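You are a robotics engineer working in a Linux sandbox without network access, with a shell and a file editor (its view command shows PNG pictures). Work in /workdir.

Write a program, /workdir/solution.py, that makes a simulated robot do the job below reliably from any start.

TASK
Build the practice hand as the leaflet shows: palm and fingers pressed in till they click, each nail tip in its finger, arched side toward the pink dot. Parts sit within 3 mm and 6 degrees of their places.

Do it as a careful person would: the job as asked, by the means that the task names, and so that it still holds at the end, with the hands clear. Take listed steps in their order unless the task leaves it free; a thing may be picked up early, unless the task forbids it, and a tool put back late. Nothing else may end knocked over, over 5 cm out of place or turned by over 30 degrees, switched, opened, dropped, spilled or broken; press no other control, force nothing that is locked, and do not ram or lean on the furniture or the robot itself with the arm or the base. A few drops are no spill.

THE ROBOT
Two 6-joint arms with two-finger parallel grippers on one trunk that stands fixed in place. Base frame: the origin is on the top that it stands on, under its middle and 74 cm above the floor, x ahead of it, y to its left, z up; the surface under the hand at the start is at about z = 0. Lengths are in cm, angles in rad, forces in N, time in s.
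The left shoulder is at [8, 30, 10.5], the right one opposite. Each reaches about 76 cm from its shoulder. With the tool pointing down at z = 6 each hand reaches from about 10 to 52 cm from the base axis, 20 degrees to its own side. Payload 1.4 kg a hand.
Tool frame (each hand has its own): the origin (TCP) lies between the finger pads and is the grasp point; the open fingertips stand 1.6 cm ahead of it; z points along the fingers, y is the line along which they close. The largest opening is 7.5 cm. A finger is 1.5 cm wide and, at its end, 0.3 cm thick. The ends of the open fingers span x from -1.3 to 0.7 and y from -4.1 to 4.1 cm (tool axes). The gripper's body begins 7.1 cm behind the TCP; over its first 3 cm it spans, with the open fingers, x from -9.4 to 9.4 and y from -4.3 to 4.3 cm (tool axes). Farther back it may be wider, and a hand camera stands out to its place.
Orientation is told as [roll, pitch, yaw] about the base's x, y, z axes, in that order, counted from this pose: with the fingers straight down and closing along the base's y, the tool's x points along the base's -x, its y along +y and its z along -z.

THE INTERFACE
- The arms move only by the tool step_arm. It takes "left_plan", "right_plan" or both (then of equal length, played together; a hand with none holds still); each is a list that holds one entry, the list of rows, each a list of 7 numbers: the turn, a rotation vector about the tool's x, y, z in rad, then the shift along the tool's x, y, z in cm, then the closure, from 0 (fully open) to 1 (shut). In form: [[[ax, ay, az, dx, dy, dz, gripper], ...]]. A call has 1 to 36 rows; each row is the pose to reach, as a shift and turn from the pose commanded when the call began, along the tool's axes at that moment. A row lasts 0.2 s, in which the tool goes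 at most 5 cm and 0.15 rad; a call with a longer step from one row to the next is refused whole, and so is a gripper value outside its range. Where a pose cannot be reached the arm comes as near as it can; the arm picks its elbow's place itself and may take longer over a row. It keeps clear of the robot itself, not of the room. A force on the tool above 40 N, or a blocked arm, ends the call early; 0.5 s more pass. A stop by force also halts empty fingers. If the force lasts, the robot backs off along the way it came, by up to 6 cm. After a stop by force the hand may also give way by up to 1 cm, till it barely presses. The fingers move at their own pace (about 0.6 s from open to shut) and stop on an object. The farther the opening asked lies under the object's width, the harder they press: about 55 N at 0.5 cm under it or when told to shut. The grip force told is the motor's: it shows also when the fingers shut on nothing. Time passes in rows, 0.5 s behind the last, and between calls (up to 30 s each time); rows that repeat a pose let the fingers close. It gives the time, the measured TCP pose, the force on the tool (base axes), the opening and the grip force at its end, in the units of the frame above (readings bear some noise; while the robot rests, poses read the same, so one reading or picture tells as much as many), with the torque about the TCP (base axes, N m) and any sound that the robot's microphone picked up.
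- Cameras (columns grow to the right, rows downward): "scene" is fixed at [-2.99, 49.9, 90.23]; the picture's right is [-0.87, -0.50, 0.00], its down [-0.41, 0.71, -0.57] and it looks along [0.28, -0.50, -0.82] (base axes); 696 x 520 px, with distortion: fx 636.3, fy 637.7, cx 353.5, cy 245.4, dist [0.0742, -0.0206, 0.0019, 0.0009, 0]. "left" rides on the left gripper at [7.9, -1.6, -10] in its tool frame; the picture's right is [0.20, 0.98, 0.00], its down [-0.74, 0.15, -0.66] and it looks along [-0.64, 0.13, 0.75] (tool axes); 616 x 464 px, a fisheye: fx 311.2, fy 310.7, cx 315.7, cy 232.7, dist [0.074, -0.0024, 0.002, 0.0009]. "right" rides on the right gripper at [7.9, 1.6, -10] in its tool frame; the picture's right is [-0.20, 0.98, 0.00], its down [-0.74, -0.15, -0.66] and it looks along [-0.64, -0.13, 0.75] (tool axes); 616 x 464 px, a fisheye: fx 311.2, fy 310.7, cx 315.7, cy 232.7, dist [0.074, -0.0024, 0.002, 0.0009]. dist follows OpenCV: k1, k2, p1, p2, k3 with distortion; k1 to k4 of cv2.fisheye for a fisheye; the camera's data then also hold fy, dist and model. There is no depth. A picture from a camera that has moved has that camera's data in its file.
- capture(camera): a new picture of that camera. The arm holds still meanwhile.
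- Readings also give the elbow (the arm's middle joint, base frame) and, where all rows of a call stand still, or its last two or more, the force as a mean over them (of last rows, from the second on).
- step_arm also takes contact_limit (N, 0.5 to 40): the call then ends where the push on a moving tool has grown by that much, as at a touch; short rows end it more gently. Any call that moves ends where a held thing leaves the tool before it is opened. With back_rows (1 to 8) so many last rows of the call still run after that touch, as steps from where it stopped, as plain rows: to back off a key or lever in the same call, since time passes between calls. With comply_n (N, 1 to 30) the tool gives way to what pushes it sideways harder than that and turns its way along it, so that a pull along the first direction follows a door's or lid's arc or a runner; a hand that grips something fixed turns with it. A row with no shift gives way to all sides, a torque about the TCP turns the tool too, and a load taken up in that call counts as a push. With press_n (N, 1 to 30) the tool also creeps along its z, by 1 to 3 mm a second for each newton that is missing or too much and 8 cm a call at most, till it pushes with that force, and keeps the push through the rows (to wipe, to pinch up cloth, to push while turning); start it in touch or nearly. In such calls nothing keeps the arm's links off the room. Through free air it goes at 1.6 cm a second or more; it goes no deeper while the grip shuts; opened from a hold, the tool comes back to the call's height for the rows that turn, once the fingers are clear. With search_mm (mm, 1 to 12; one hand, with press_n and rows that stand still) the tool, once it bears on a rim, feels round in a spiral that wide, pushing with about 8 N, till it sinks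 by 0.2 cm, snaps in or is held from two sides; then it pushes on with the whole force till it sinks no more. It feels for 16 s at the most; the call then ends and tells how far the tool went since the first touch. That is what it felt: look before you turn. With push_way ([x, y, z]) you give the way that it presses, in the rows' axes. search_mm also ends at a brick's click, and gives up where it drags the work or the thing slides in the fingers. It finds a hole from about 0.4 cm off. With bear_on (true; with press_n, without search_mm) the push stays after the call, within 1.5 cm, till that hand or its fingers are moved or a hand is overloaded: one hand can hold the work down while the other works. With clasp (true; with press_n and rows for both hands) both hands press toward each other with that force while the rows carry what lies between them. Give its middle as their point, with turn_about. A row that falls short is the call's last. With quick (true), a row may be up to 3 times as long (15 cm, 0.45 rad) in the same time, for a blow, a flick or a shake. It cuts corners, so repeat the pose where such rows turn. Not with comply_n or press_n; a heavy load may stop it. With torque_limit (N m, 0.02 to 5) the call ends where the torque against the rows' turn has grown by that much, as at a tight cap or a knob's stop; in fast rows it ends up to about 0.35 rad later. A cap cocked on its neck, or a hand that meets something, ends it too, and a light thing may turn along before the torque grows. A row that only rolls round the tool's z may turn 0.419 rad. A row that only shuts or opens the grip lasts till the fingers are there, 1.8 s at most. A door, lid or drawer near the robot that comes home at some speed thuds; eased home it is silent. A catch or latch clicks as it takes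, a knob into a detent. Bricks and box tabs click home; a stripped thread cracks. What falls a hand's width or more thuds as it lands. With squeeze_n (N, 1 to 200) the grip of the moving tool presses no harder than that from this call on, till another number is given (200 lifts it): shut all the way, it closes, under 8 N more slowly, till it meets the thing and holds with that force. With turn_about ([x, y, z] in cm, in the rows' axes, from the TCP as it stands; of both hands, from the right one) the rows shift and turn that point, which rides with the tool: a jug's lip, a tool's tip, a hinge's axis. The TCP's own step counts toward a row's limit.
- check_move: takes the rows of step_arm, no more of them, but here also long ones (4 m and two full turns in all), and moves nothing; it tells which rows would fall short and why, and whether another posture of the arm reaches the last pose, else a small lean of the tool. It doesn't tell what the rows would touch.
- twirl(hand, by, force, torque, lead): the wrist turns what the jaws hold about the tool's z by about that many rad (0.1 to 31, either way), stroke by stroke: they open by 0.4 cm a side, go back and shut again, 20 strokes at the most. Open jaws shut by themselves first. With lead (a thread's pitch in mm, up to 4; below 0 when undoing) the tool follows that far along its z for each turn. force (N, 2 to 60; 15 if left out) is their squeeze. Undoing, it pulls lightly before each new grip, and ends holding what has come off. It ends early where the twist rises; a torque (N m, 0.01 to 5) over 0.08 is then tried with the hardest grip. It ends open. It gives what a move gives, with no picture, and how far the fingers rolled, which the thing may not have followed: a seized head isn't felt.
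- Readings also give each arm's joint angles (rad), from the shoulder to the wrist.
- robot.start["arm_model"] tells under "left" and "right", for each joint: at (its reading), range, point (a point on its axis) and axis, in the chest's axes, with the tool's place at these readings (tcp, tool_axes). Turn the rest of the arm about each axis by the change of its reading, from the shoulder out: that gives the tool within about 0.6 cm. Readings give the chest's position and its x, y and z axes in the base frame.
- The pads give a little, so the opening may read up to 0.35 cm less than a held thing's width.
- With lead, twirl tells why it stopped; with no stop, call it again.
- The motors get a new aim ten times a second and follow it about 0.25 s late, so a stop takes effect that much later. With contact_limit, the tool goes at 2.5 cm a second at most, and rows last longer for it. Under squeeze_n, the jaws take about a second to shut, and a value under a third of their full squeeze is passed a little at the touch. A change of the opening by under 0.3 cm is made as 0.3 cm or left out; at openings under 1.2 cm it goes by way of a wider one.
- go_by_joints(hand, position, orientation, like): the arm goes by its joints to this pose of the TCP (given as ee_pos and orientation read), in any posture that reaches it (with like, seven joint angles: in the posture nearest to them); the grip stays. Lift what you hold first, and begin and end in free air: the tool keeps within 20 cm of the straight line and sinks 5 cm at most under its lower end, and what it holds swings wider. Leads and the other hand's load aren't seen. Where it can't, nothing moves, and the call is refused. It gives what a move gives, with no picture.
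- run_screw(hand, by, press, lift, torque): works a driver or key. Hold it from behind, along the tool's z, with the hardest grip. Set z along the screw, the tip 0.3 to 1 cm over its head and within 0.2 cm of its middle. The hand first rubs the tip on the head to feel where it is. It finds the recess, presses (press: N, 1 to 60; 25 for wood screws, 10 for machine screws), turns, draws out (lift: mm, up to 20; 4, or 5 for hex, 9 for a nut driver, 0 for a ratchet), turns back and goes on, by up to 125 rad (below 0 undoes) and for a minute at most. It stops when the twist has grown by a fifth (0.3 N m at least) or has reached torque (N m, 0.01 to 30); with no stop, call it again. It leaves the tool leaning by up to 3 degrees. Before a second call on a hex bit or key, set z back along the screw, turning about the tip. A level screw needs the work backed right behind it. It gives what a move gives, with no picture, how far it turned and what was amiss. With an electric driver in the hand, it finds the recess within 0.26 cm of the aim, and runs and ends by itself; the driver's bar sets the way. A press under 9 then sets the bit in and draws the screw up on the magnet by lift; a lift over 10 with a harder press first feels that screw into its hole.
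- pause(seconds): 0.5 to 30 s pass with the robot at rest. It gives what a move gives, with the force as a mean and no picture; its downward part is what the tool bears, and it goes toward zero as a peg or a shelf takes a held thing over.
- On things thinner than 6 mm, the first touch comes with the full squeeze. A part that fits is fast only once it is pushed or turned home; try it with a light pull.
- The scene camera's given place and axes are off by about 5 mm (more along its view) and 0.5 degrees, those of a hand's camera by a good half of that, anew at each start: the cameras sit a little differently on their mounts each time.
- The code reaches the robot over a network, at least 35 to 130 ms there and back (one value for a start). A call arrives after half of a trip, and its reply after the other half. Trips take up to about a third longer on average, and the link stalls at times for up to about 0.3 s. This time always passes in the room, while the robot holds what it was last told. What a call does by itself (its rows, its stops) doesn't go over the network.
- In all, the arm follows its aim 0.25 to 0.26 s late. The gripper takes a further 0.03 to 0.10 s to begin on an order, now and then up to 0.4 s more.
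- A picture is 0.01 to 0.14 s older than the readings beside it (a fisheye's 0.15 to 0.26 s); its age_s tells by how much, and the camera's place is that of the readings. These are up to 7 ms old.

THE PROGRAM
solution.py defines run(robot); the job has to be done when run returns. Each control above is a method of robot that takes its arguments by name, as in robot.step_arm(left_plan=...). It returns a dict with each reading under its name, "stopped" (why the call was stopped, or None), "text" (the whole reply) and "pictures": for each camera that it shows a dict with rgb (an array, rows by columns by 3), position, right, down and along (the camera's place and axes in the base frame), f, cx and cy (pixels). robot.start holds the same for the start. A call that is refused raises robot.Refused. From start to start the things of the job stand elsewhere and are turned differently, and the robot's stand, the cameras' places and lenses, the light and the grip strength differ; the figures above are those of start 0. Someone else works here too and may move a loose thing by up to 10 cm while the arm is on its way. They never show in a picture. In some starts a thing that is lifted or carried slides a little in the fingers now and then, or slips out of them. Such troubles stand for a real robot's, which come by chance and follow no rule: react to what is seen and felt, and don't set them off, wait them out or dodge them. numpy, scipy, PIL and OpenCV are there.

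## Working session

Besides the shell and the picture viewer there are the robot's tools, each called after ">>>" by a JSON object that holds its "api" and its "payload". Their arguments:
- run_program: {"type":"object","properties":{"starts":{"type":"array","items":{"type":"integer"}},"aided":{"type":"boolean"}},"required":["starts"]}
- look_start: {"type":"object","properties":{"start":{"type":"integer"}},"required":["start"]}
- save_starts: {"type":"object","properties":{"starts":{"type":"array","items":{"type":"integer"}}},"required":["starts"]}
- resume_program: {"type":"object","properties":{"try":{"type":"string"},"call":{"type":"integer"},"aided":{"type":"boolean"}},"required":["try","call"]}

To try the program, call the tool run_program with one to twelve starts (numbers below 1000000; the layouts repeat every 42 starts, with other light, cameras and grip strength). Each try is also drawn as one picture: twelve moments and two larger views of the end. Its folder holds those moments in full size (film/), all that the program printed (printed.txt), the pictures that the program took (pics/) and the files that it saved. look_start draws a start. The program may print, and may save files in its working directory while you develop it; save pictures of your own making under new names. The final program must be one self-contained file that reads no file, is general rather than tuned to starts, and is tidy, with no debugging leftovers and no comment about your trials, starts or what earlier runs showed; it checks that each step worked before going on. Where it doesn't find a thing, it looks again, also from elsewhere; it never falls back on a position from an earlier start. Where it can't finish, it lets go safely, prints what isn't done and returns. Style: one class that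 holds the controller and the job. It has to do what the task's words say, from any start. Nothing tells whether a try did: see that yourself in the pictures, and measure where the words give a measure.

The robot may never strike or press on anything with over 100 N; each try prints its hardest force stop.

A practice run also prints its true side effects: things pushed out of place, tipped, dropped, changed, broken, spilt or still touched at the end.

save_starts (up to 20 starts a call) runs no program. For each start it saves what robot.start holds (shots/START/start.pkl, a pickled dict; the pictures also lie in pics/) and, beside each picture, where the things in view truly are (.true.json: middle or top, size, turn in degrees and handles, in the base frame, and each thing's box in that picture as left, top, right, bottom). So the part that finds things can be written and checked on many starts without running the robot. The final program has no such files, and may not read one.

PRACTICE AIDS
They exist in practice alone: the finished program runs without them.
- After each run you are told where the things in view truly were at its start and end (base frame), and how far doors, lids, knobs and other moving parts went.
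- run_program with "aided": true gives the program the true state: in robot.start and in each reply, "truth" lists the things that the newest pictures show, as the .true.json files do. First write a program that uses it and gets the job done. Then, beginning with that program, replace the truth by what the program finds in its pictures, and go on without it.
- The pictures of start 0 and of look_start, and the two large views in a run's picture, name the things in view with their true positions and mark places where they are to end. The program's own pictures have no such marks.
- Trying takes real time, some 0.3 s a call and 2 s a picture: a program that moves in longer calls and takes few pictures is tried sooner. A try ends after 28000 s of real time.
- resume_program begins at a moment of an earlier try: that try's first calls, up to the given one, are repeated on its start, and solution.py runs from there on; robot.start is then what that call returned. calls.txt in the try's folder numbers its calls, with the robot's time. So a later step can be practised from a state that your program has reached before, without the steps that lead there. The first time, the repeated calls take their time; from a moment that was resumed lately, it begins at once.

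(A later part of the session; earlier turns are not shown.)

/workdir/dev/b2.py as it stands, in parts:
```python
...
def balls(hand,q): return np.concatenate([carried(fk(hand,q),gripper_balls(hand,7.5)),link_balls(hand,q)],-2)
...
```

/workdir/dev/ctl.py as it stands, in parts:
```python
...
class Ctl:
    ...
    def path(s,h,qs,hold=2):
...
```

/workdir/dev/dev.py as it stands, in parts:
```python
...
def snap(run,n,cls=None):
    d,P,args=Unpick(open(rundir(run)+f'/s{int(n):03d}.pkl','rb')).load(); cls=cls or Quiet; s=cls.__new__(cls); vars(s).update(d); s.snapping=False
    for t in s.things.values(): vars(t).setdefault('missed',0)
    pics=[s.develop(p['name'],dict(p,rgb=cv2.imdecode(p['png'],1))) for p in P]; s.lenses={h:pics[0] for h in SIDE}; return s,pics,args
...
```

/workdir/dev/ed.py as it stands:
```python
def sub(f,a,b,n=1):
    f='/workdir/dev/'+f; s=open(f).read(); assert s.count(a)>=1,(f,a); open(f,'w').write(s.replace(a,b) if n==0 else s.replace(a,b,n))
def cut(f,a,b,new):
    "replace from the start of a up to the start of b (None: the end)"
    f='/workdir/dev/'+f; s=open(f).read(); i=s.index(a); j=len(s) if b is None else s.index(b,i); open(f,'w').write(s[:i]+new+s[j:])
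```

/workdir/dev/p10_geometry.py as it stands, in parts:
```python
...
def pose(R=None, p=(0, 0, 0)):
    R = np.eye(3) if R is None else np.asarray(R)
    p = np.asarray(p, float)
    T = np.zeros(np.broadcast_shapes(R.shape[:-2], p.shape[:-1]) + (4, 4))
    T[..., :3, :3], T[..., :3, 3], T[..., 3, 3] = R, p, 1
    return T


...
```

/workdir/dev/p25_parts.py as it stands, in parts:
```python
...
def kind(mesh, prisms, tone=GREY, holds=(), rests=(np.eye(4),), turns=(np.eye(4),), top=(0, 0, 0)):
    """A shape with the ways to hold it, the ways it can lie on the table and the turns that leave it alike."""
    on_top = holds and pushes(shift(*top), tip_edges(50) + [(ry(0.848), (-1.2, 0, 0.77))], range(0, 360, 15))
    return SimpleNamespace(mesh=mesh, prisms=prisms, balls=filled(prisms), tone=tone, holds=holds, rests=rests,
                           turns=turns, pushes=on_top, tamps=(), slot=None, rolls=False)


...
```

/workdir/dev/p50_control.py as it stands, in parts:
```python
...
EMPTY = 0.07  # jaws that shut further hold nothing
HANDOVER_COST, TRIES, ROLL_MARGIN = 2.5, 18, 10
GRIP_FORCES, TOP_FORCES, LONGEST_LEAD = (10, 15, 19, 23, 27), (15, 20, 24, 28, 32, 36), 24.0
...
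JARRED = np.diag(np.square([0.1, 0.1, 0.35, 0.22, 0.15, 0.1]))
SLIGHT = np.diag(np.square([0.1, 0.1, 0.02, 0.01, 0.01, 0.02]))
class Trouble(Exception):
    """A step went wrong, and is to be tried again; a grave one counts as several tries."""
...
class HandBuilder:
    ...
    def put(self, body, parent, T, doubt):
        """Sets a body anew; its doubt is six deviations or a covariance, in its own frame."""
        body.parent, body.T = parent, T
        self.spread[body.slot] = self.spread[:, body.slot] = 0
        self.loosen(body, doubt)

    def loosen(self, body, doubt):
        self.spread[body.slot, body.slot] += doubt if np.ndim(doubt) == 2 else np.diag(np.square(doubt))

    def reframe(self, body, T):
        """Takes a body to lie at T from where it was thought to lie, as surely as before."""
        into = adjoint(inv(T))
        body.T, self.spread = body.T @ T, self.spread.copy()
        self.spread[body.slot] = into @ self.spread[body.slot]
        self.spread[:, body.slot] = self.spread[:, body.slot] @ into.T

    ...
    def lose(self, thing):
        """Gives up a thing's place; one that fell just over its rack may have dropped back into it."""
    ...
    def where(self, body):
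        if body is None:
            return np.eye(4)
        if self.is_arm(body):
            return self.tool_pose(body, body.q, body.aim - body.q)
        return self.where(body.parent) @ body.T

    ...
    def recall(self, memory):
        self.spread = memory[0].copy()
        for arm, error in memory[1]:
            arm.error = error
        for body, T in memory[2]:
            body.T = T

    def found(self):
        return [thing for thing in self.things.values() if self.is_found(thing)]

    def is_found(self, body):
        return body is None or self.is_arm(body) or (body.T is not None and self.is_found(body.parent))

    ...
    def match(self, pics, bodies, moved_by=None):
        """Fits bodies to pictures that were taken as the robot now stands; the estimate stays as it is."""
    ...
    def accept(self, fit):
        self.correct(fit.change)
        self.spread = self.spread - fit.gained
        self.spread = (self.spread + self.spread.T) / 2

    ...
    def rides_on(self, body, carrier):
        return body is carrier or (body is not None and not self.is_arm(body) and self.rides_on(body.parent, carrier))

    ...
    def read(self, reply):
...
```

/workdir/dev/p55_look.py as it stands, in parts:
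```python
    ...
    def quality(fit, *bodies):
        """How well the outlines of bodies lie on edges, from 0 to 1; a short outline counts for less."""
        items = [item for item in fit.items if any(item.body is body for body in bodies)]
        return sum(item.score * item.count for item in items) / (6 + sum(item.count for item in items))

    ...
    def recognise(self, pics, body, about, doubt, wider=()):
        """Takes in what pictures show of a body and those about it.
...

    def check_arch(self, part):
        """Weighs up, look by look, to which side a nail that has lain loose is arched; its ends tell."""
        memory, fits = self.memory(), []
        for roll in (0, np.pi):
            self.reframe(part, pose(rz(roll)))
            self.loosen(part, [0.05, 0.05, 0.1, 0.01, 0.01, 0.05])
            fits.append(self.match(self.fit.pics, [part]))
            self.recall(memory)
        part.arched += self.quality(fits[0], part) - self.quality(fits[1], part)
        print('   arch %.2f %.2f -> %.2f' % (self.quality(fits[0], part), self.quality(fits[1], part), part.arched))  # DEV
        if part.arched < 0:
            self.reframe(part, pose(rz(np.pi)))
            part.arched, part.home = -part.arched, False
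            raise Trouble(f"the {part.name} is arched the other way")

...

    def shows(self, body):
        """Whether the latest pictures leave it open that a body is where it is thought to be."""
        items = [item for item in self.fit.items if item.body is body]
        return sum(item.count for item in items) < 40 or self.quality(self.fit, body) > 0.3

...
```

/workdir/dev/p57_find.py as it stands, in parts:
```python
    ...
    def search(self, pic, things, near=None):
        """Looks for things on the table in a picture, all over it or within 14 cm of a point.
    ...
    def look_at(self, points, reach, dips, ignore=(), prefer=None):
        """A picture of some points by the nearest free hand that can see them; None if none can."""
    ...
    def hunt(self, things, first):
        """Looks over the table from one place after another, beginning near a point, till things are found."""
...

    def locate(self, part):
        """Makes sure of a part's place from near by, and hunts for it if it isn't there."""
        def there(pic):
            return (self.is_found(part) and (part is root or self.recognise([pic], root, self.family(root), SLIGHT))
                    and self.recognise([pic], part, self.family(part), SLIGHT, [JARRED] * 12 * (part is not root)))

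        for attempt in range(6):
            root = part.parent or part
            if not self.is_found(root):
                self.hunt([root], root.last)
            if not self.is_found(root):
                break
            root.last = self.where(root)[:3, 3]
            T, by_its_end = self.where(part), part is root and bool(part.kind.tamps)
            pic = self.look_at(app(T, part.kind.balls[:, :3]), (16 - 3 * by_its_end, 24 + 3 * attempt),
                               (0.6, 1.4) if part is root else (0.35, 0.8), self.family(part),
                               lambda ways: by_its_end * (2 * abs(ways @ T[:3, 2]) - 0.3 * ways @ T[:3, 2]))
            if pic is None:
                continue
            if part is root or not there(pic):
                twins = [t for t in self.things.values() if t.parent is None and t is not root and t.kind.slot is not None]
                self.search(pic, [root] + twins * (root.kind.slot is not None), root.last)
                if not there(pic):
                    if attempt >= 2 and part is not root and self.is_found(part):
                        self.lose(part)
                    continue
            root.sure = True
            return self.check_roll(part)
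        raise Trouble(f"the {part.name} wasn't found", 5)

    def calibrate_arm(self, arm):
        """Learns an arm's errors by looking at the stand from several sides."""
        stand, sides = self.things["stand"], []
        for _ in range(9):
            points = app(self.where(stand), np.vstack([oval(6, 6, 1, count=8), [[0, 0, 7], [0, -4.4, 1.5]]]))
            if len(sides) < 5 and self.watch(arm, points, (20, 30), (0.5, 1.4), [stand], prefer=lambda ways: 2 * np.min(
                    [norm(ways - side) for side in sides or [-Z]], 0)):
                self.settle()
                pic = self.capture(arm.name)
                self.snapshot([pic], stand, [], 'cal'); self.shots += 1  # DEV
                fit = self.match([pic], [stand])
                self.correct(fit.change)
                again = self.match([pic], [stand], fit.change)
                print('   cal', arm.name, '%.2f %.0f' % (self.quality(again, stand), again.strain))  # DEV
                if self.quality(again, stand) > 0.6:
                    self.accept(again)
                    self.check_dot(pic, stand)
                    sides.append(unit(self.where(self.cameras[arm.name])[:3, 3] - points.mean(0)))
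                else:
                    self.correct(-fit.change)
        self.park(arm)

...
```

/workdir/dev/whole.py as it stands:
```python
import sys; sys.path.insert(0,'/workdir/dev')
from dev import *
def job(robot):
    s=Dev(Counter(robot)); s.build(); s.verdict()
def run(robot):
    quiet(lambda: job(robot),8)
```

View /workdir/out/a.png

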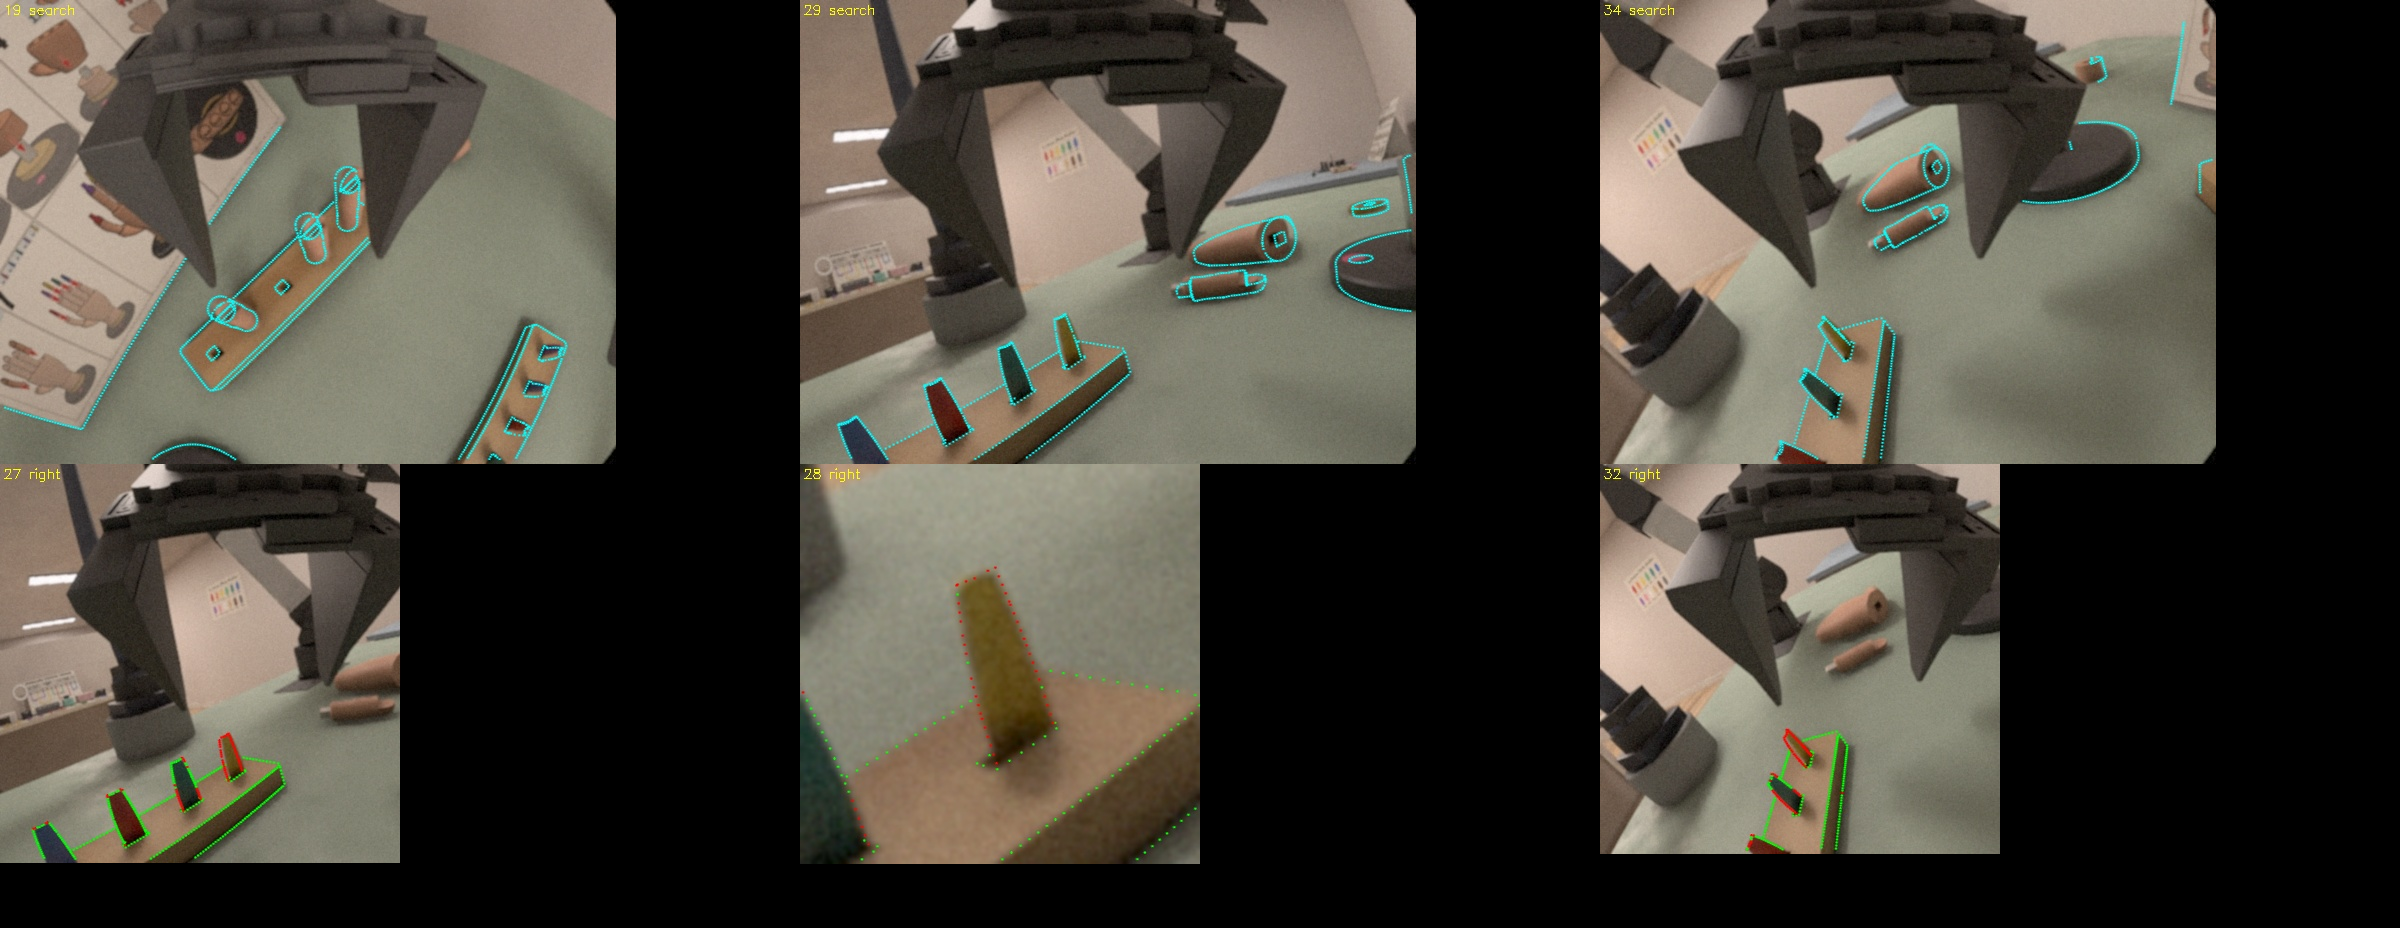

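```bash
cd /workdir/dev; cat > e.py <<'EOF'
from ed import *
cut('p55_look.py','''    def check_arch(self, part):''','''    def shows(self, body):''','''    def variants(self, pics, body, moves, doubt):
        """Fits pictures with a body, and what stands on it, moved in several ways; the estimate stays as it is."""
        memory, fits = self.memory(), []
        for T in moves:
            self.reframe(body, T)
            self.loosen(body, doubt)
            fit = self.match(pics, [thing for thing in self.found() if self.rides_on(thing, body)])
            fit.merit, fit.memory = sum(item.count * (item.score - 0.35) for item in fit.items), self.memory()
            fits.append(fit)
            self.recall(memory)
        return fits

    def check_way(self, pic, rack):
        """Turns a rack end for end if what stands in it shows better that way."""
        fits = self.variants([pic], rack, [np.eye(4), HALF_TURN], SLIGHT)
        print('   way %.0f %.0f' % (fits[0].merit, fits[1].merit))  # DEV
        if fits[1].merit > fits[0].merit + CLEAR_MARGIN:
            self.reframe(rack, HALF_TURN)

    def check_arch(self, part):
        """Weighs up, look by look, to which side a nail that has lain loose is arched; its ends tell."""
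        fits = self.variants(self.fit.pics, part, [np.eye(4), HALF_TURN], [0.05, 0.05, 0.1, 0.01, 0.01, 0.05])
        part.arched += self.quality(fits[0], part) - self.quality(fits[1], part)
        print('   arch %.2f %.2f -> %.2f' % (self.quality(fits[0], part), self.quality(fits[1], part), part.arched))  # DEV
        if part.arched < 0:
            self.reframe(part, HALF_TURN)
            part.arched, part.home = -part.arched, False
            raise Trouble(f"the {part.name} is arched the other way")

    def check_roll(self, part):
        """Tries a finger that has lain loose at several rolls in the latest pictures; the ledge at its tip tells."""
        if part.arched < 0.3:
            self.check_arch(part)
        if not part.may_have_rolled:
            return
        rolls = np.arange(0, 6, np.pi / (4 if part.parent is None else 2))
        fits = self.variants(self.fit.pics, part, pose(rz(rolls)), [0.01, 0.01, 0.02, 0.005, 0.005, 0.25])
        merits = np.array([fit.merit for fit in fits]) - CLEAR_MARGIN * (rolls > 0)
        print('   roll', np.round(merits[1:] + CLEAR_MARGIN - merits[0]))  # DEV
        if merits.argmax() > 0:
            self.recall(fits[merits.argmax()].memory)
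            self.accept(fits[merits.argmax()])
            raise Trouble(f"the {part.name} is turned another way")
        part.may_have_rolled = part.parent is None or merits[0] - merits[np.cos(rolls) < 0.1].max() < 3 * CLEAR_MARGIN

''')
sub('p50_control.py','HANDOVER_COST, TRIES, ROLL_MARGIN = 2.5, 18, 10','HANDOVER_COST, TRIES, CLEAR_MARGIN = 2.5, 18, 10\nHALF_TURN = pose(rz(np.pi))')
cut('p57_find.py','''    def locate(self, part):''','''    def calibrate_arm''','''    def confirm(self, pic, part):
        """Whether a picture shows a part, and the rack that it may stand in, where they are thought to be."""
        if not self.is_found(part):
            return False
        family = self.family(part)
        if part.parent is None:
            return self.recognise([pic], part, family, SLIGHT)
        self.check_way(pic, part.parent)
        return self.recognise([pic], part.parent, family, SLIGHT) and self.recognise([pic], part, family, SLIGHT, [JARRED] * 12)

    def locate(self, part):
        """Makes sure of a part's place from near by, and hunts for it if it isn't there."""
        for attempt in range(6):
            root = part.parent or part
            if not self.is_found(root):
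                self.hunt([root], root.last)
            if not self.is_found(root):
                break
            root.last = self.where(root)[:3, 3]
            T, by_its_end = self.where(part), part is root and bool(part.kind.tamps)
            points = np.vstack([app(self.where(thing), thing.kind.balls[:, :3]) for thing in [part] + self.family(part) * (part is not root)])
            pic = self.look_at(points, (16 - 3 * by_its_end, 24 + 3 * attempt), (0.6, 1.4) if part is root else (0.35, 0.8),
                               self.family(part), lambda ways: by_its_end * (2 * abs(ways @ T[:3, 2]) - 0.3 * ways @ T[:3, 2]))
            if pic is None:
                continue
            if part is root or not self.confirm(pic, part):
                twins = [t for t in self.things.values() if t.parent is None and t is not root and t.kind.slot is not None]
                self.search(pic, [root] + twins * (root.kind.slot is not None), root.last)
                if not self.confirm(pic, part):
                    if attempt >= 2 and part is not root and self.is_found(part):
                        self.lose(part)
                    continue
            root.sure = True
            return self.check_roll(part)
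        if part.T is None and part.name in RACKED:  # the next try looks in its rack once more
            rack, T = RACKED[part.name]
            self.put(part, self.things[rack], T, IN_SEAT)
            part.parent.sure = False
        raise Trouble(f"the {part.name} wasn't found", 5)

''')
EOF
python e.py; cat > t1.py <<'EOF'
from dev import *
import re
for run in sorted(glob.glob('/workdir/runs/04[04]_*'))+sorted(glob.glob('/workdir/runs/037_*')):
    L=open(run+'/log.txt').read().splitlines(); out=[]
    for a,b in zip(L,L[1:]):
        m=re.match(r' +look (\d+) (tip ra|finger) ',a)
        if m and re.match(r' +look \d+ (red|purple|index|yellow)',b) and len(out)<4:
            try: s,pics,args=snap(os.path.basename(run),m[1])
            except Exception as e: continue
            r=args[0]; f=s.variants(pics,r,[np.eye(4),HALF_TURN],SLIGHT); out.append('%s %.0f/%.0f'%(r.name[:3],f[0].merit,f[1].merit))
    print(os.path.basename(run),out)
EOF
python t1.py
```

```text
040_start139 ['fin 322/144', 'tip 197/141']
040_start149 ['fin 272/103', 'tip 205/118']
040_start156 ['fin 313/162', 'tip 177/87']
040_start157 ['fin 162/93', 'tip 181/128']
040_start160 ['fin 276/83']
040_start163 ['fin 306/69', 'tip 268/185']
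040_start164 ['fin 172/75', 'tip 214/136']
040_start166 ['fin 361/154', 'tip 199/149']
044_start168 ['tip 123/188', 'tip 123/189', 'tip 73/127', 'tip 74/127']
044_start171 ['tip 276/189']
044_start180 ['tip 187/99']
044_start182 ['tip 197/95']
037_start105 ['fin 137/59', 'tip 217/106']
037_start109 ['fin 185/110', 'tip 270/194']
037_start112 ['fin 328/153', 'tip 215/104']
037_start118 ['fin 156/70', 'tip 248/104']
037_start125 ['fin 355/167', 'tip 298/183']
037_start86 ['fin 308/91', 'tip 259/196']
037_start87 ['fin 378/195', 'tip 282/198']
037_start89 ['fin 283/160', 'tip 297/212']
037_start92 ['fin 277/128', 'tip 289/146']
037_start93 ['fin 117/43', 'tip 179/119']
```

```bash
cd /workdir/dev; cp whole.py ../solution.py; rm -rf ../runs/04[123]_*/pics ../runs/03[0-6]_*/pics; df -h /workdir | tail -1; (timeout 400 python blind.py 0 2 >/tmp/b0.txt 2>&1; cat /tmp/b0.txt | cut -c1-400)
```

```text
/dev/vda        252G   16G   66G  20% /
0 cu:l0.9,noeye wr:l0.5,noeye pa:H,r2.0 in:l0.4 mi:r1.7 ri:r1.6 th:H,l0.5 sh:H,r1.5 re:l2.0,tl0.6 pu:r1.3,tl0.6 ye:r1.3,tl0.6 te:r1.2,tl0.6 bl:r1.1,tl0.6 1325/32
2 cu:l0.9,noeye wr:l0.4,noeye pa:S,H,r0.6 in:r0.4 mi:r0.8 ri:r1.2 th:H,l0.5 sh:S,H,l3.0 re:l1.0,tl0.6 pu:H,H,r1.1,tl0.7 ye:l1.2,tl0.8 te:r1.1,tr0.7 bl:r1.1,tr0.7 1459/88
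```

>>> {"api": "run_program", "payload": {"starts": [129,138,140,141,143,145,161,122,123,128], "aided": true}}

```text
start 129: the program ran to its end; ended at 1794 s after 896 calls; force stops 0; side effects: none; picture: runs/045_start129/film.png
truly, at the start (base frame, cm): wrist cuff middle [22.5, 25.0, 0.5], turned 179.0 degrees; wrist piece middle [48.0, 8.5, 1.5], turned 176.0 degrees; yellow nail tip middle [30.5, -16.0, 2.2], turned -113.0 degrees; purple nail tip middle [25.3, -28.5, 2.2], turned -113.0 degrees; teal nail tip middle [29.2, -19.1, 2.2], turned -113.0 degrees; blue nail tip middle [26.6, -25.4, 2.2], turned -113.0 degrees; red nail tip middle [27.9, -22.2, 2.2], turned -113.0 degrees; palm middle [45.3, 30.4, 1.7], turned 107.0 degrees; long finger middle [43.1, -28.0, 5.3], turned -79.0 degrees; medium finger middle [40.7, -15.6, 4.8], turned -79.0 degrees; medium finger middle [42.3, -23.9, 4.8], turned -79.0 degrees; short finger middle [46.9, 4.0, 0.9], turned 70.0 degrees; thumb middle [34.7, 24.3, 0.9], turned -87.0 degrees; finger rack middle [41.5, -19.7, 0.9], turned -79.0 degrees; tip rack middle [27.9, -22.2, 0.7], turned -113.0 degrees; practice hand leaflet middle [60.5, -27.1, 13.3], turned -96.0 degrees
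truly, at the end (base frame, cm): wrist cuff middle [31.0, 5.0, 1.9], turned 90.0 degrees; wrist piece middle [31.0, 5.0, 3.9], turned 91.0 degrees; yellow nail tip middle [30.7, 6.1, 21.1], turned -90.0 degrees; purple nail tip middle [30.8, 8.3, 20.0], turned -91.0 degrees; teal nail tip middle [30.7, 3.9, 20.0], turned -90.0 degrees; blue nail tip middle [30.7, 1.7, 18.5], turned -90.0 degrees; red nail tip middle [30.8, 12.1, 14.7], turned -91.0 degrees; palm middle [31.0, 6.3, 9.4], turned -90.0 degrees; long finger middle [31.0, 6.1, 16.9], turned -90.0 degrees; medium finger middle [31.0, 8.3, 16.4], turned -91.0 degrees; medium finger middle [31.0, 3.9, 16.4], turned -90.0 degrees; short finger middle [31.0, 1.7, 15.6], turned -90.0 degrees; thumb middle [31.1, 11.6, 11.8], turned -91.0 degrees; tip rack middle [27.6, -22.3, 0.7], turned -112.0 degrees; finger rack middle [41.5, -19.7, 0.9], turned -79.0 degrees; practice hand leaflet middle [60.5, -27.1, 13.3], turned -96.0 degrees
The hand is built.
ODD

start 138: the program ran to its end; ended at 1712 s after 841 calls; force stops 0; side effects: none; picture: runs/045_start138/film.png
truly, at the start (base frame, cm): wrist cuff middle [49.0, 11.0, 0.5], turned 153.0 degrees; wrist piece middle [36.5, 18.9, 1.5], turned 90.0 degrees; yellow nail tip middle [14.7, -5.3, 2.2], turned -55.0 degrees; purple nail tip middle [22.5, -16.5, 2.2], turned -55.0 degrees; teal nail tip middle [16.6, -8.1, 2.2], turned -55.0 degrees; palm middle [21.2, 27.7, 1.7], turned -179.0 degrees; long finger middle [44.5, -24.0, 5.3], turned -86.0 degrees; medium finger middle [43.5, -11.4, 4.8], turned -86.0 degrees; medium finger middle [44.2, -19.8, 4.8], turned -86.0 degrees; short finger middle [33.5, -14.6, 0.9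], turned -134.0 degrees; thumb middle [23.8, 7.4, 0.9], turned 175.0 degrees; finger rack middle [43.9, -15.6, 0.9], turned -86.0 degrees; practice hand leaflet middle [61.3, -28.6, 13.3], turned -94.0 degrees; hand stand middle [36.0, 5.0, 3.8], turned -90.0 degrees; tip rack middle [18.6, -10.9, 0.7], turned -55.0 degrees
truly, at the end (base frame, cm): wrist cuff middle [36.1, 5.0, 1.9], turned 90.0 degrees; wrist piece middle [36.0, 5.0, 3.9], turned 90.0 degrees; yellow nail tip middle [35.7, 6.1, 21.1], turned -89.0 degrees; purple nail tip middle [35.7, 8.3, 20.0], turned -90.0 degrees; teal nail tip middle [35.7, 3.9, 20.0], turned -90.0 degrees; blue nail tip middle [35.7, 1.7, 18.5], turned -90.0 degrees; red nail tip middle [35.7, 12.1, 14.7], turned -90.0 degrees; palm middle [36.0, 6.3, 9.4], turned -90.0 degrees; long finger middle [36.0, 6.1, 16.9], turned -89.0 degrees; medium finger middle [36.0, 8.3, 16.4], turned -90.0 degrees; medium finger middle [36.0, 3.9, 16.4], turned -90.0 degrees; short finger middle [36.0, 1.7, 15.6], turned -90.0 degrees; thumb middle [36.0, 11.5, 11.8], turned -90.0 degrees; practice hand leaflet middle [61.3, -28.6, 13.3], turned -94.0 degrees; finger rack middle [43.8, -15.6, 0.9], turned -85.0 degrees
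short finger: the jaws didn't close on the short finger
The hand is built.
ODD

start 140: the program ran to its end; ended at 1821 s after 889 calls; force stops 0; side effects: none; picture: runs/045_start140/film.png
truly, at the start (base frame, cm): wrist cuff middle [29.8, 20.9, 0.5], turned -2.0 degrees; wrist piece middle [34.8, 29.9, 1.5], turned -130.0 degrees; yellow nail tip middle [11.1, -9.5, 2.2], turned -65.0 degrees; purple nail tip middle [17.0, -21.8, 2.2], turned -65.0 degrees; teal nail tip middle [12.6, -12.6, 2.2], turned -65.0 degrees; blue nail tip middle [15.5, -18.7, 2.2], turned -65.0 degrees; red nail tip middle [14.1, -15.6, 2.2], turned -65.0 degrees; palm middle [42.6, 7.5, 1.7], turned 62.0 degrees; long finger middle [31.3, -22.6, 5.3], turned -128.0 degrees; medium finger middle [39.0, -12.6, 4.8], turned -128.0 degrees; medium finger middle [33.9, -19.3, 4.8], turned -128.0 degrees; short finger middle [29.5, -34.3, 0.9], turned -68.0 degrees; thumb middle [13.1, 18.5, 0.9], turned 170.0 degrees; finger rack middle [36.4, -15.9, 0.9], turned -128.0 degrees; hand stand middle [26.0, 10.0, 3.8], turned -90.0 degrees; practice hand leaflet middle [61.4, -7.7, 13.3], turned -90.0 degrees
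truly, at the end (base frame, cm): wrist cuff middle [26.0, 10.0, 1.9], turned -90.0 degrees; wrist piece middle [26.0, 10.0, 3.9], turned 91.0 degrees; yellow nail tip middle [25.7, 11.1, 21.1], turned -90.0 degrees; purple nail tip middle [25.7, 13.3, 20.0], turned -90.0 degrees; teal nail tip middle [25.7, 8.9, 20.0], turned -91.0 degrees; blue nail tip middle [25.7, 6.7, 18.5], turned -90.0 degrees; red nail tip middle [25.7, 17.1, 14.7], turned -89.0 degrees; palm middle [26.0, 11.3, 9.4], turned -90.0 degrees; long finger middle [26.0, 11.1, 16.9], turned -90.0 degrees; medium finger middle [26.0, 13.3, 16.4], turned -90.0 degrees; medium finger middle [26.0, 8.9, 16.4], turned -91.0 degrees; short finger middle [26.0, 6.7, 15.6], turned -90.0 degrees; thumb middle [26.0, 16.5, 11.8], turned -89.0 degrees; finger rack middle [36.4, -16.0, 0.9], turned -128.0 degrees
The hand is built.
ODD

start 141: the program ran to its end; ended at 1701 s after 838 calls; force stops 0; side effects: none; picture: runs/045_start141/film.png
truly, at the start (base frame, cm): wrist cuff middle [28.3, 30.0, 0.5], turned -157.0 degrees; wrist piece middle [23.1, 12.9, 1.5], turned -176.0 degrees; yellow nail tip middle [30.9, -0.6, 2.2], turned -90.0 degrees; purple nail tip middle [31.0, -14.2, 2.2], turned -90.0 degrees; teal nail tip middle [30.9, -4.0, 2.2], turned -90.0 degrees; blue nail tip middle [31.0, -10.8, 2.2], turned -90.0 degrees; red nail tip middle [31.0, -7.4, 2.2], turned -90.0 degrees; palm middle [40.8, 46.0, 1.7], turned -144.0 degrees; long finger middle [43.7, -17.4, 5.3], turned -70.0 degrees; medium finger middle [39.4, -5.5, 4.8], turned -70.0 degrees; medium finger middle [42.3, -13.4, 4.8], turned -70.0 degrees; short finger middle [20.4, 4.0, 0.9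], turned 94.0 degrees; thumb middle [25.3, -22.0, 0.9], turned 77.0 degrees; hand stand middle [36.0, 15.0, 3.8], turned -90.0 degrees; finger rack middle [40.8, -9.5, 0.9], turned -70.0 degrees; practice hand leaflet middle [62.6, -19.7, 13.3], turned -77.0 degrees
truly, at the end (base frame, cm): wrist cuff middle [36.1, 15.0, 1.9], turned 90.0 degrees; wrist piece middle [36.0, 15.0, 3.9], turned 90.0 degrees; yellow nail tip middle [35.8, 16.1, 21.1], turned -91.0 degrees; purple nail tip middle [35.8, 18.3, 20.0], turned -91.0 degrees; teal nail tip middle [35.7, 13.9, 20.0], turned -91.0 degrees; blue nail tip middle [35.7, 11.7, 18.5], turned -91.0 degrees; red nail tip middle [35.8, 22.1, 14.7], turned -89.0 degrees; palm middle [36.0, 16.3, 9.4], turned -90.0 degrees; long finger middle [36.0, 16.1, 16.9], turned -91.0 degrees; medium finger middle [36.0, 18.3, 16.4], turned -91.0 degrees; medium finger middle [36.0, 13.9, 16.4], turned -91.0 degrees; short finger middle [36.0, 11.7, 15.6], turned -91.0 degrees; thumb middle [36.0, 21.5, 11.8], turned -89.0 degrees; hand stand middle [36.0, 15.0, 3.8], turned -90.0 degrees
palm: the jaws don't get to the palm
The hand is built.
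ODD

start 143: the program ran to its end; ended at 1892 s after 941 calls; force stops 0; side effects: none; picture: runs/045_start143/film.png
truly, at the start (base frame, cm): wrist cuff middle [21.7, -1.9, 0.5], turned 23.0 degrees; wrist piece middle [24.8, 19.9, 1.5], turned 150.0 degrees; yellow nail tip middle [15.3, -11.0, 2.2], turned -77.0 degrees; purple nail tip middle [18.5, -24.3, 2.2], turned -77.0 degrees; teal nail tip middle [16.1, -14.3, 2.2], turned -77.0 degrees; blue nail tip middle [17.7, -21.0, 2.2], turned -77.0 degrees; palm middle [53.1, 5.0, 1.7], turned -77.0 degrees; long finger middle [48.0, -33.4, 5.3], turned -79.0 degrees; medium finger middle [45.5, -21.0, 4.8], turned -79.0 degrees; medium finger middle [47.1, -29.3, 4.8], turned -79.0 degrees; short finger middle [46.2, -45.6, 0.9], turned 68.0 degrees; thumb middle [24.0, -31.6, 0.9], turned -77.0 degrees; finger rack middle [46.3, -25.2, 0.9], turned -79.0 degrees; hand stand middle [36.0, -5.0, 3.8], turned -90.0 degrees; tip rack middle [16.9, -17.7, 0.7], turned -77.0 degrees; practice hand leaflet middle [68.9, -27.1, 13.3], turned -96.0 degrees
truly, at the end (base frame, cm): wrist cuff middle [36.0, -5.0, 1.9], turned 90.0 degrees; wrist piece middle [36.0, -5.0, 3.9], turned 91.0 degrees; yellow nail tip middle [35.7, -3.9, 21.1], turned -90.0 degrees; purple nail tip middle [35.7, -1.7, 20.0], turned -90.0 degrees; teal nail tip middle [35.7, -6.1, 20.0], turned -91.0 degrees; blue nail tip middle [35.7, -8.3, 18.5], turned -90.0 degrees; red nail tip middle [35.8, 2.1, 14.7], turned -91.0 degrees; palm middle [36.0, -3.7, 9.4], turned -90.0 degrees; long finger middle [36.0, -3.9, 16.9], turned -90.0 degrees; medium finger middle [36.0, -1.7, 16.4], turned -90.0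 degrees; medium finger middle [36.0, -6.1, 16.4], turned -91.0 degrees; short finger middle [36.0, -8.3, 15.6], turned -90.0 degrees; thumb middle [36.0, 1.6, 11.8], turned -91.0 degrees; finger rack middle [46.2, -25.2, 0.9], turned -78.0 degrees; tip rack middle [16.8, -17.8, 0.7], turned -77.0 degrees
blue nail: the blue nail doesn't go into its place
The hand is built.
ODD

start 145: the program ran to its end; ended at 1682 s after 837 calls; force stops 0; side effects: none; picture: runs/045_start145/film.png
truly, at the start (base frame, cm): wrist cuff middle [38.6, 25.7, 0.5], turned -124.0 degrees; wrist piece middle [20.6, 33.9, 1.5], turned -98.0 degrees; yellow nail tip middle [27.3, -10.4, 2.2], turned -90.0 degrees; purple nail tip middle [27.3, -24.0, 2.2], turned -90.0 degrees; teal nail tip middle [27.3, -13.8, 2.2], turned -90.0 degrees; blue nail tip middle [27.3, -20.6, 2.2], turned -90.0 degrees; red nail tip middle [27.3, -17.2, 2.2], turned -90.0 degrees; palm middle [51.3, 3.3, 1.7], turned -81.0 degrees; long finger middle [41.4, -27.8, 5.3], turned -77.0 degrees; medium finger middle [38.5, -15.5, 4.8], turned -77.0 degrees; medium finger middle [40.4, -23.7, 4.8], turned -77.0 degrees; short finger middle [23.6, 5.8, 0.9], turned -178.0 degrees; thumb middle [19.8, -9.5, 0.9], turned 154.0 degrees; finger rack middle [39.5, -19.6, 0.9], turned -77.0 degrees; tip rack middle [27.3, -17.2, 0.7], turned -90.0 degrees; practice hand leaflet middle [61.4, -29.1, 13.3], turned -80.0 degrees
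truly, at the end (base frame, cm): wrist cuff middle [36.0, 5.0, 1.9], turned 90.0 degrees; wrist piece middle [36.0, 5.0, 3.9], turned 91.0 degrees; yellow nail tip middle [35.7, 6.1, 21.1], turned -91.0 degrees; purple nail tip middle [35.7, 8.3, 20.0], turned -91.0 degrees; teal nail tip middle [35.7, 3.9, 20.0], turned -90.0 degrees; blue nail tip middle [35.8, 1.7, 18.5], turned -90.0 degrees; red nail tip middle [35.7, 12.1, 14.7], turned -89.0 degrees; palm middle [36.0, 6.3, 9.4], turned -90.0 degrees; long finger middle [36.0, 6.1, 16.9], turned -91.0 degrees; medium finger middle [36.0, 8.3, 16.4], turned -91.0 degrees; medium finger middle [36.0, 3.9, 16.4], turned -90.0 degrees; short finger middle [36.0, 1.7, 15.6], turned -90.0 degrees; thumb middle [36.0, 11.5, 11.8], turned -89.0 degrees; finger rack middle [39.5, -19.5, 0.9], turned -77.0 degrees; tip rack middle [27.3, -17.1, 0.7], turned -89.0 degrees; practice hand leaflet middle [61.4, -29.1, 13.3], turned -80.0 degrees
The hand is built.
ODD

start 161: the program ran to its end; ended at 1737 s after 844 calls; force stops 0; side effects: none; picture: runs/045_start161/film.png
truly, at the start (base frame, cm): wrist cuff middle [52.0, 9.0, 0.5], turned -23.0 degrees; wrist piece middle [26.5, 29.5, 1.5], turned 37.0 degrees; yellow nail tip middle [27.4, -14.4, 2.2], turned -88.0 degrees; purple nail tip middle [27.8, -28.0, 2.2], turned -88.0 degrees; teal nail tip middle [27.5, -17.8, 2.2], turned -88.0 degrees; blue nail tip middle [27.7, -24.6, 2.2], turned -88.0 degrees; red nail tip middle [27.6, -21.2, 2.2], turned -88.0 degrees; palm middle [41.8, 24.5, 1.7], turned 55.0 degrees; long finger middle [37.9, -35.0, 5.3], turned -121.0 degrees; medium finger middle [44.5, -24.2, 4.8],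 turned -121.0 degrees; medium finger middle [40.1, -31.4, 4.8], turned -121.0 degrees; short finger middle [24.7, 0.3, 0.9], turned 120.0 degrees; thumb middle [19.0, -10.9, 0.9], turned -180.0 degrees; finger rack middle [42.3, -27.8, 0.9], turned -121.0 degrees; tip rack middle [27.6, -21.2, 0.7], turned -88.0 degrees; practice hand leaflet middle [66.4, -22.5, 13.3], turned -102.0 degrees
truly, at the end (base frame, cm): wrist cuff middle [36.0, 0.0, 1.9], turned -90.0 degrees; wrist piece middle [36.0, 0.0, 3.9], turned -89.0 degrees; yellow nail tip middle [35.7, 1.1, 21.1], turned -89.0 degrees; purple nail tip middle [35.7, 3.3, 20.0], turned -90.0 degrees; teal nail tip middle [35.7, -1.1, 20.0], turned -89.0 degrees; blue nail tip middle [35.8, -3.3, 18.5], turned -87.0 degrees; red nail tip middle [35.7, 7.1, 14.7], turned -89.0 degrees; palm middle [36.0, 1.3, 9.4], turned -90.0 degrees; long finger middle [36.0, 1.1, 16.9], turned -89.0 degrees; medium finger middle [36.0, 3.3, 16.4], turned -90.0 degrees; medium finger middle [36.0, -1.1, 16.4], turned -89.0 degrees; short finger middle [36.0, -3.3, 15.6], turned -87.0 degrees; thumb middle [36.0, 6.5, 11.8], turned -89.0 degrees; finger rack middle [42.3, -27.8, 0.9], turned -121.0 degrees; tip rack middle [27.7, -21.4, 0.7], turned -90.0 degrees
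The hand is built.
ODD

start 122: the program ran to its end; ended at 2390 s after 1116 calls; force stops 0; side effects: none; picture: runs/045_start122/film.png
truly, at the start (base frame, cm): wrist cuff middle [8.2, 12.8, 0.5], turned 118.0 degrees; wrist piece middle [18.9, 24.3, 1.5], turned 149.0 degrees; yellow nail tip middle [14.3, -9.7, 2.2], turned -96.0 degrees; purple nail tip middle [13.0, -23.2, 2.2], turned -96.0 degrees; teal nail tip middle [14.0, -13.1, 2.2], turned -96.0 degrees; blue nail tip middle [13.3, -19.9, 2.2], turned -96.0 degrees; red nail tip middle [13.6, -16.5, 2.2], turned -96.0 degrees; palm middle [34.3, 31.1, 1.7], turned -15.0 degrees; long finger middle [31.1, -31.6, 5.3], turned -90.0 degrees; medium finger middle [31.0, -19.0, 4.8], turned -90.0 degrees; medium finger middle [31.0, -27.4, 4.8], turned -90.0 degrees; short finger middle [9.8, -3.7, 0.9], turned -123.0 degrees; thumb middle [27.7, -11.7, 1.0], turned 135.0 degrees; practice hand leaflet middle [54.6, -28.6, 13.3], turned -81.0 degrees; finger rack middle [31.0, -23.2, 0.9], turned -90.0 degrees; tip rack middle [13.6, -16.5, 0.7], turned -96.0 degrees
truly, at the end (base frame, cm): wrist cuff middle [26.1, 0.0, 1.9], turned 90.0 degrees; wrist piece middle [26.0, 0.0, 3.9], turned -90.0 degrees; yellow nail tip middle [25.8, 1.0, 21.1], turned -90.0 degrees; purple nail tip middle [25.8, 3.2, 20.0], turned -92.0 degrees; teal nail tip middle [25.8, -1.1, 20.0], turned -90.0 degrees; blue nail tip middle [25.7, -3.4, 18.5], turned -90.0 degrees; red nail tip middle [25.8, 7.1, 14.7], turned -91.0 degrees; palm middle [26.1, 1.3, 9.4], turned -91.0 degrees; long finger middle [26.1, 1.1, 16.9], turned -90.0 degrees; medium finger middle [26.1, 3.3, 16.4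], turned -92.0 degrees; medium finger middle [26.0, -1.1, 16.4], turned -90.0 degrees; short finger middle [26.0, -3.3, 15.6], turned -90.0 degrees; thumb middle [26.1, 6.5, 11.8], turned -91.0 degrees; practice hand leaflet middle [54.6, -28.6, 13.3], turned -81.0 degrees; finger rack middle [31.0, -23.2, 0.9], turned -90.0 degrees
purple nail: the purple nail doesn't show in the jaws
purple nail: the purple nail doesn't show in the jaws
purple nail: the purple nail doesn't show in the jaws
purple nail: the purple nail is arched the other way
purple nail: no room for the jaws at the purple nail
purple nail: the purple nail is arched the other way
The hand is built.
ODD

start 123: the program ran to its end; ended at 1788 s after 877 calls; force stops 0; side effects: none; picture: runs/045_start123/film.png
truly, at the start (base frame, cm): wrist cuff middle [27.9, 36.7, 0.5], turned -170.0 degrees; wrist piece middle [50.1, 35.5, 1.5], turned -112.0 degrees; yellow nail tip middle [25.4, -10.9, 2.2], turned -100.0 degrees; purple nail tip middle [23.1, -24.3, 2.2], turned -100.0 degrees; teal nail tip middle [24.9, -14.3, 2.2], turned -100.0 degrees; blue nail tip middle [23.7, -21.0, 2.2], turned -100.0 degrees; red nail tip middle [24.3, -17.6, 2.2], turned -100.0 degrees; palm middle [38.4, 22.0, 1.7], turned -81.0 degrees; long finger middle [37.3, -26.8, 5.3], turned -86.0 degrees; medium finger middle [36.5, -14.2, 4.8], turned -86.0 degrees; medium finger middle [37.0, -22.6, 4.8], turned -86.0 degrees; short finger middle [26.3, 2.6, 0.9], turned -50.0 degrees; thumb middle [52.7, 11.9, 0.9], turned 69.0 degrees; finger rack middle [36.8, -18.4, 0.9], turned -86.0 degrees; tip rack middle [24.3, -17.6, 0.7], turned -100.0 degrees; practice hand leaflet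 middle [63.2, -19.4, 13.3], turned -105.0 degrees
truly, at the end (base frame, cm): wrist cuff middle [36.1, 5.0, 1.9], turned 90.0 degrees; wrist piece middle [36.0, 5.0, 3.9], turned 91.0 degrees; yellow nail tip middle [35.7, 6.1, 21.1], turned -91.0 degrees; purple nail tip middle [35.7, 8.3, 20.0], turned -88.0 degrees; teal nail tip middle [35.8, 3.9, 20.0], turned -90.0 degrees; blue nail tip middle [35.8, 1.7, 18.5], turned -90.0 degrees; red nail tip middle [35.7, 12.1, 14.7], turned -89.0 degrees; palm middle [36.0, 6.3, 9.4], turned -90.0 degrees; long finger middle [36.0, 6.1, 16.9], turned -91.0 degrees; medium finger middle [36.0, 8.3, 16.4], turned -88.0 degrees; medium finger middle [36.0, 3.9, 16.4], turned -90.0 degrees; short finger middle [36.1, 1.7, 15.6], turned -90.0 degrees; thumb middle [36.0, 11.5, 11.8], turned -89.0 degrees; finger rack middle [36.7, -18.4, 0.9], turned -86.0 degrees; tip rack middle [24.1, -17.6, 0.7], turned -100.0 degrees
The hand is built.
ODD

start 128: the program ran to its end; ended at 2008 s after 903 calls; force stops 0; side effects: none; picture: runs/045_start128/film.png
truly, at the start (base frame, cm): wrist cuff middle [30.5, 12.2, 0.5], turned -114.0 degrees; wrist piece middle [30.5, 23.8, 1.5], turned 114.0 degrees; yellow nail tip middle [23.6, -16.5, 2.2], turned -92.0 degrees; purple nail tip middle [23.1, -30.1, 2.2], turned -92.0 degrees; teal nail tip middle [23.5, -19.9, 2.2], turned -92.0 degrees; blue nail tip middle [23.3, -26.7, 2.2], turned -92.0 degrees; red nail tip middle [23.4, -23.3, 2.2], turned -92.0 degrees; palm middle [10.3, 15.5, 1.7], turned -6.0 degrees; long finger middle [45.3, -23.1, 5.3], turned -85.0 degrees; medium finger middle [44.3, -10.5, 4.8], turned -85.0 degrees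; medium finger middle [45.0, -18.9, 4.8], turned -85.0 degrees; short finger middle [47.2, 3.3, 0.9], turned 84.0 degrees; thumb middle [34.4, -42.9, 0.9], turned 104.0 degrees; finger rack middle [44.7, -14.7, 0.9], turned -85.0 degrees; practice hand leaflet middle [60.3, -30.6, 13.3], turned -89.0 degrees; tip rack middle [23.4, -23.3, 0.7], turned -92.0 degrees
truly, at the end (base frame, cm): wrist cuff middle [31.0, 0.0, 1.9], turned -90.0 degrees; wrist piece middle [31.0, 0.0, 3.9], turned 90.0 degrees; yellow nail tip middle [30.7, 1.1, 21.1], turned -89.0 degrees; purple nail tip middle [30.7, 3.3, 20.0], turned -91.0 degrees; teal nail tip middle [30.7, -1.1, 20.0], turned -90.0 degrees; blue nail tip middle [30.8, -3.3, 18.5], turned -90.0 degrees; red nail tip middle [30.7, 7.1, 14.7], turned -90.0 degrees; palm middle [31.0, 1.3, 9.4], turned -90.0 degrees; long finger middle [31.0, 1.1, 16.9], turned -89.0 degrees; medium finger middle [31.0, 3.3, 16.4], turned -91.0 degrees; medium finger middle [31.0, -1.1, 16.4], turned -90.0 degrees; short finger middle [31.0, -3.3, 15.6], turned -90.0 degrees; thumb middle [31.0, 6.5, 11.8], turned -90.0 degrees; tip rack middle [23.5, -23.5, 0.7], turned -91.0 degrees; practice hand leaflet middle [60.3, -30.6, 13.3], turned -89.0 degrees
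short finger: the short finger is turned another way
The hand is built.
ODD
```

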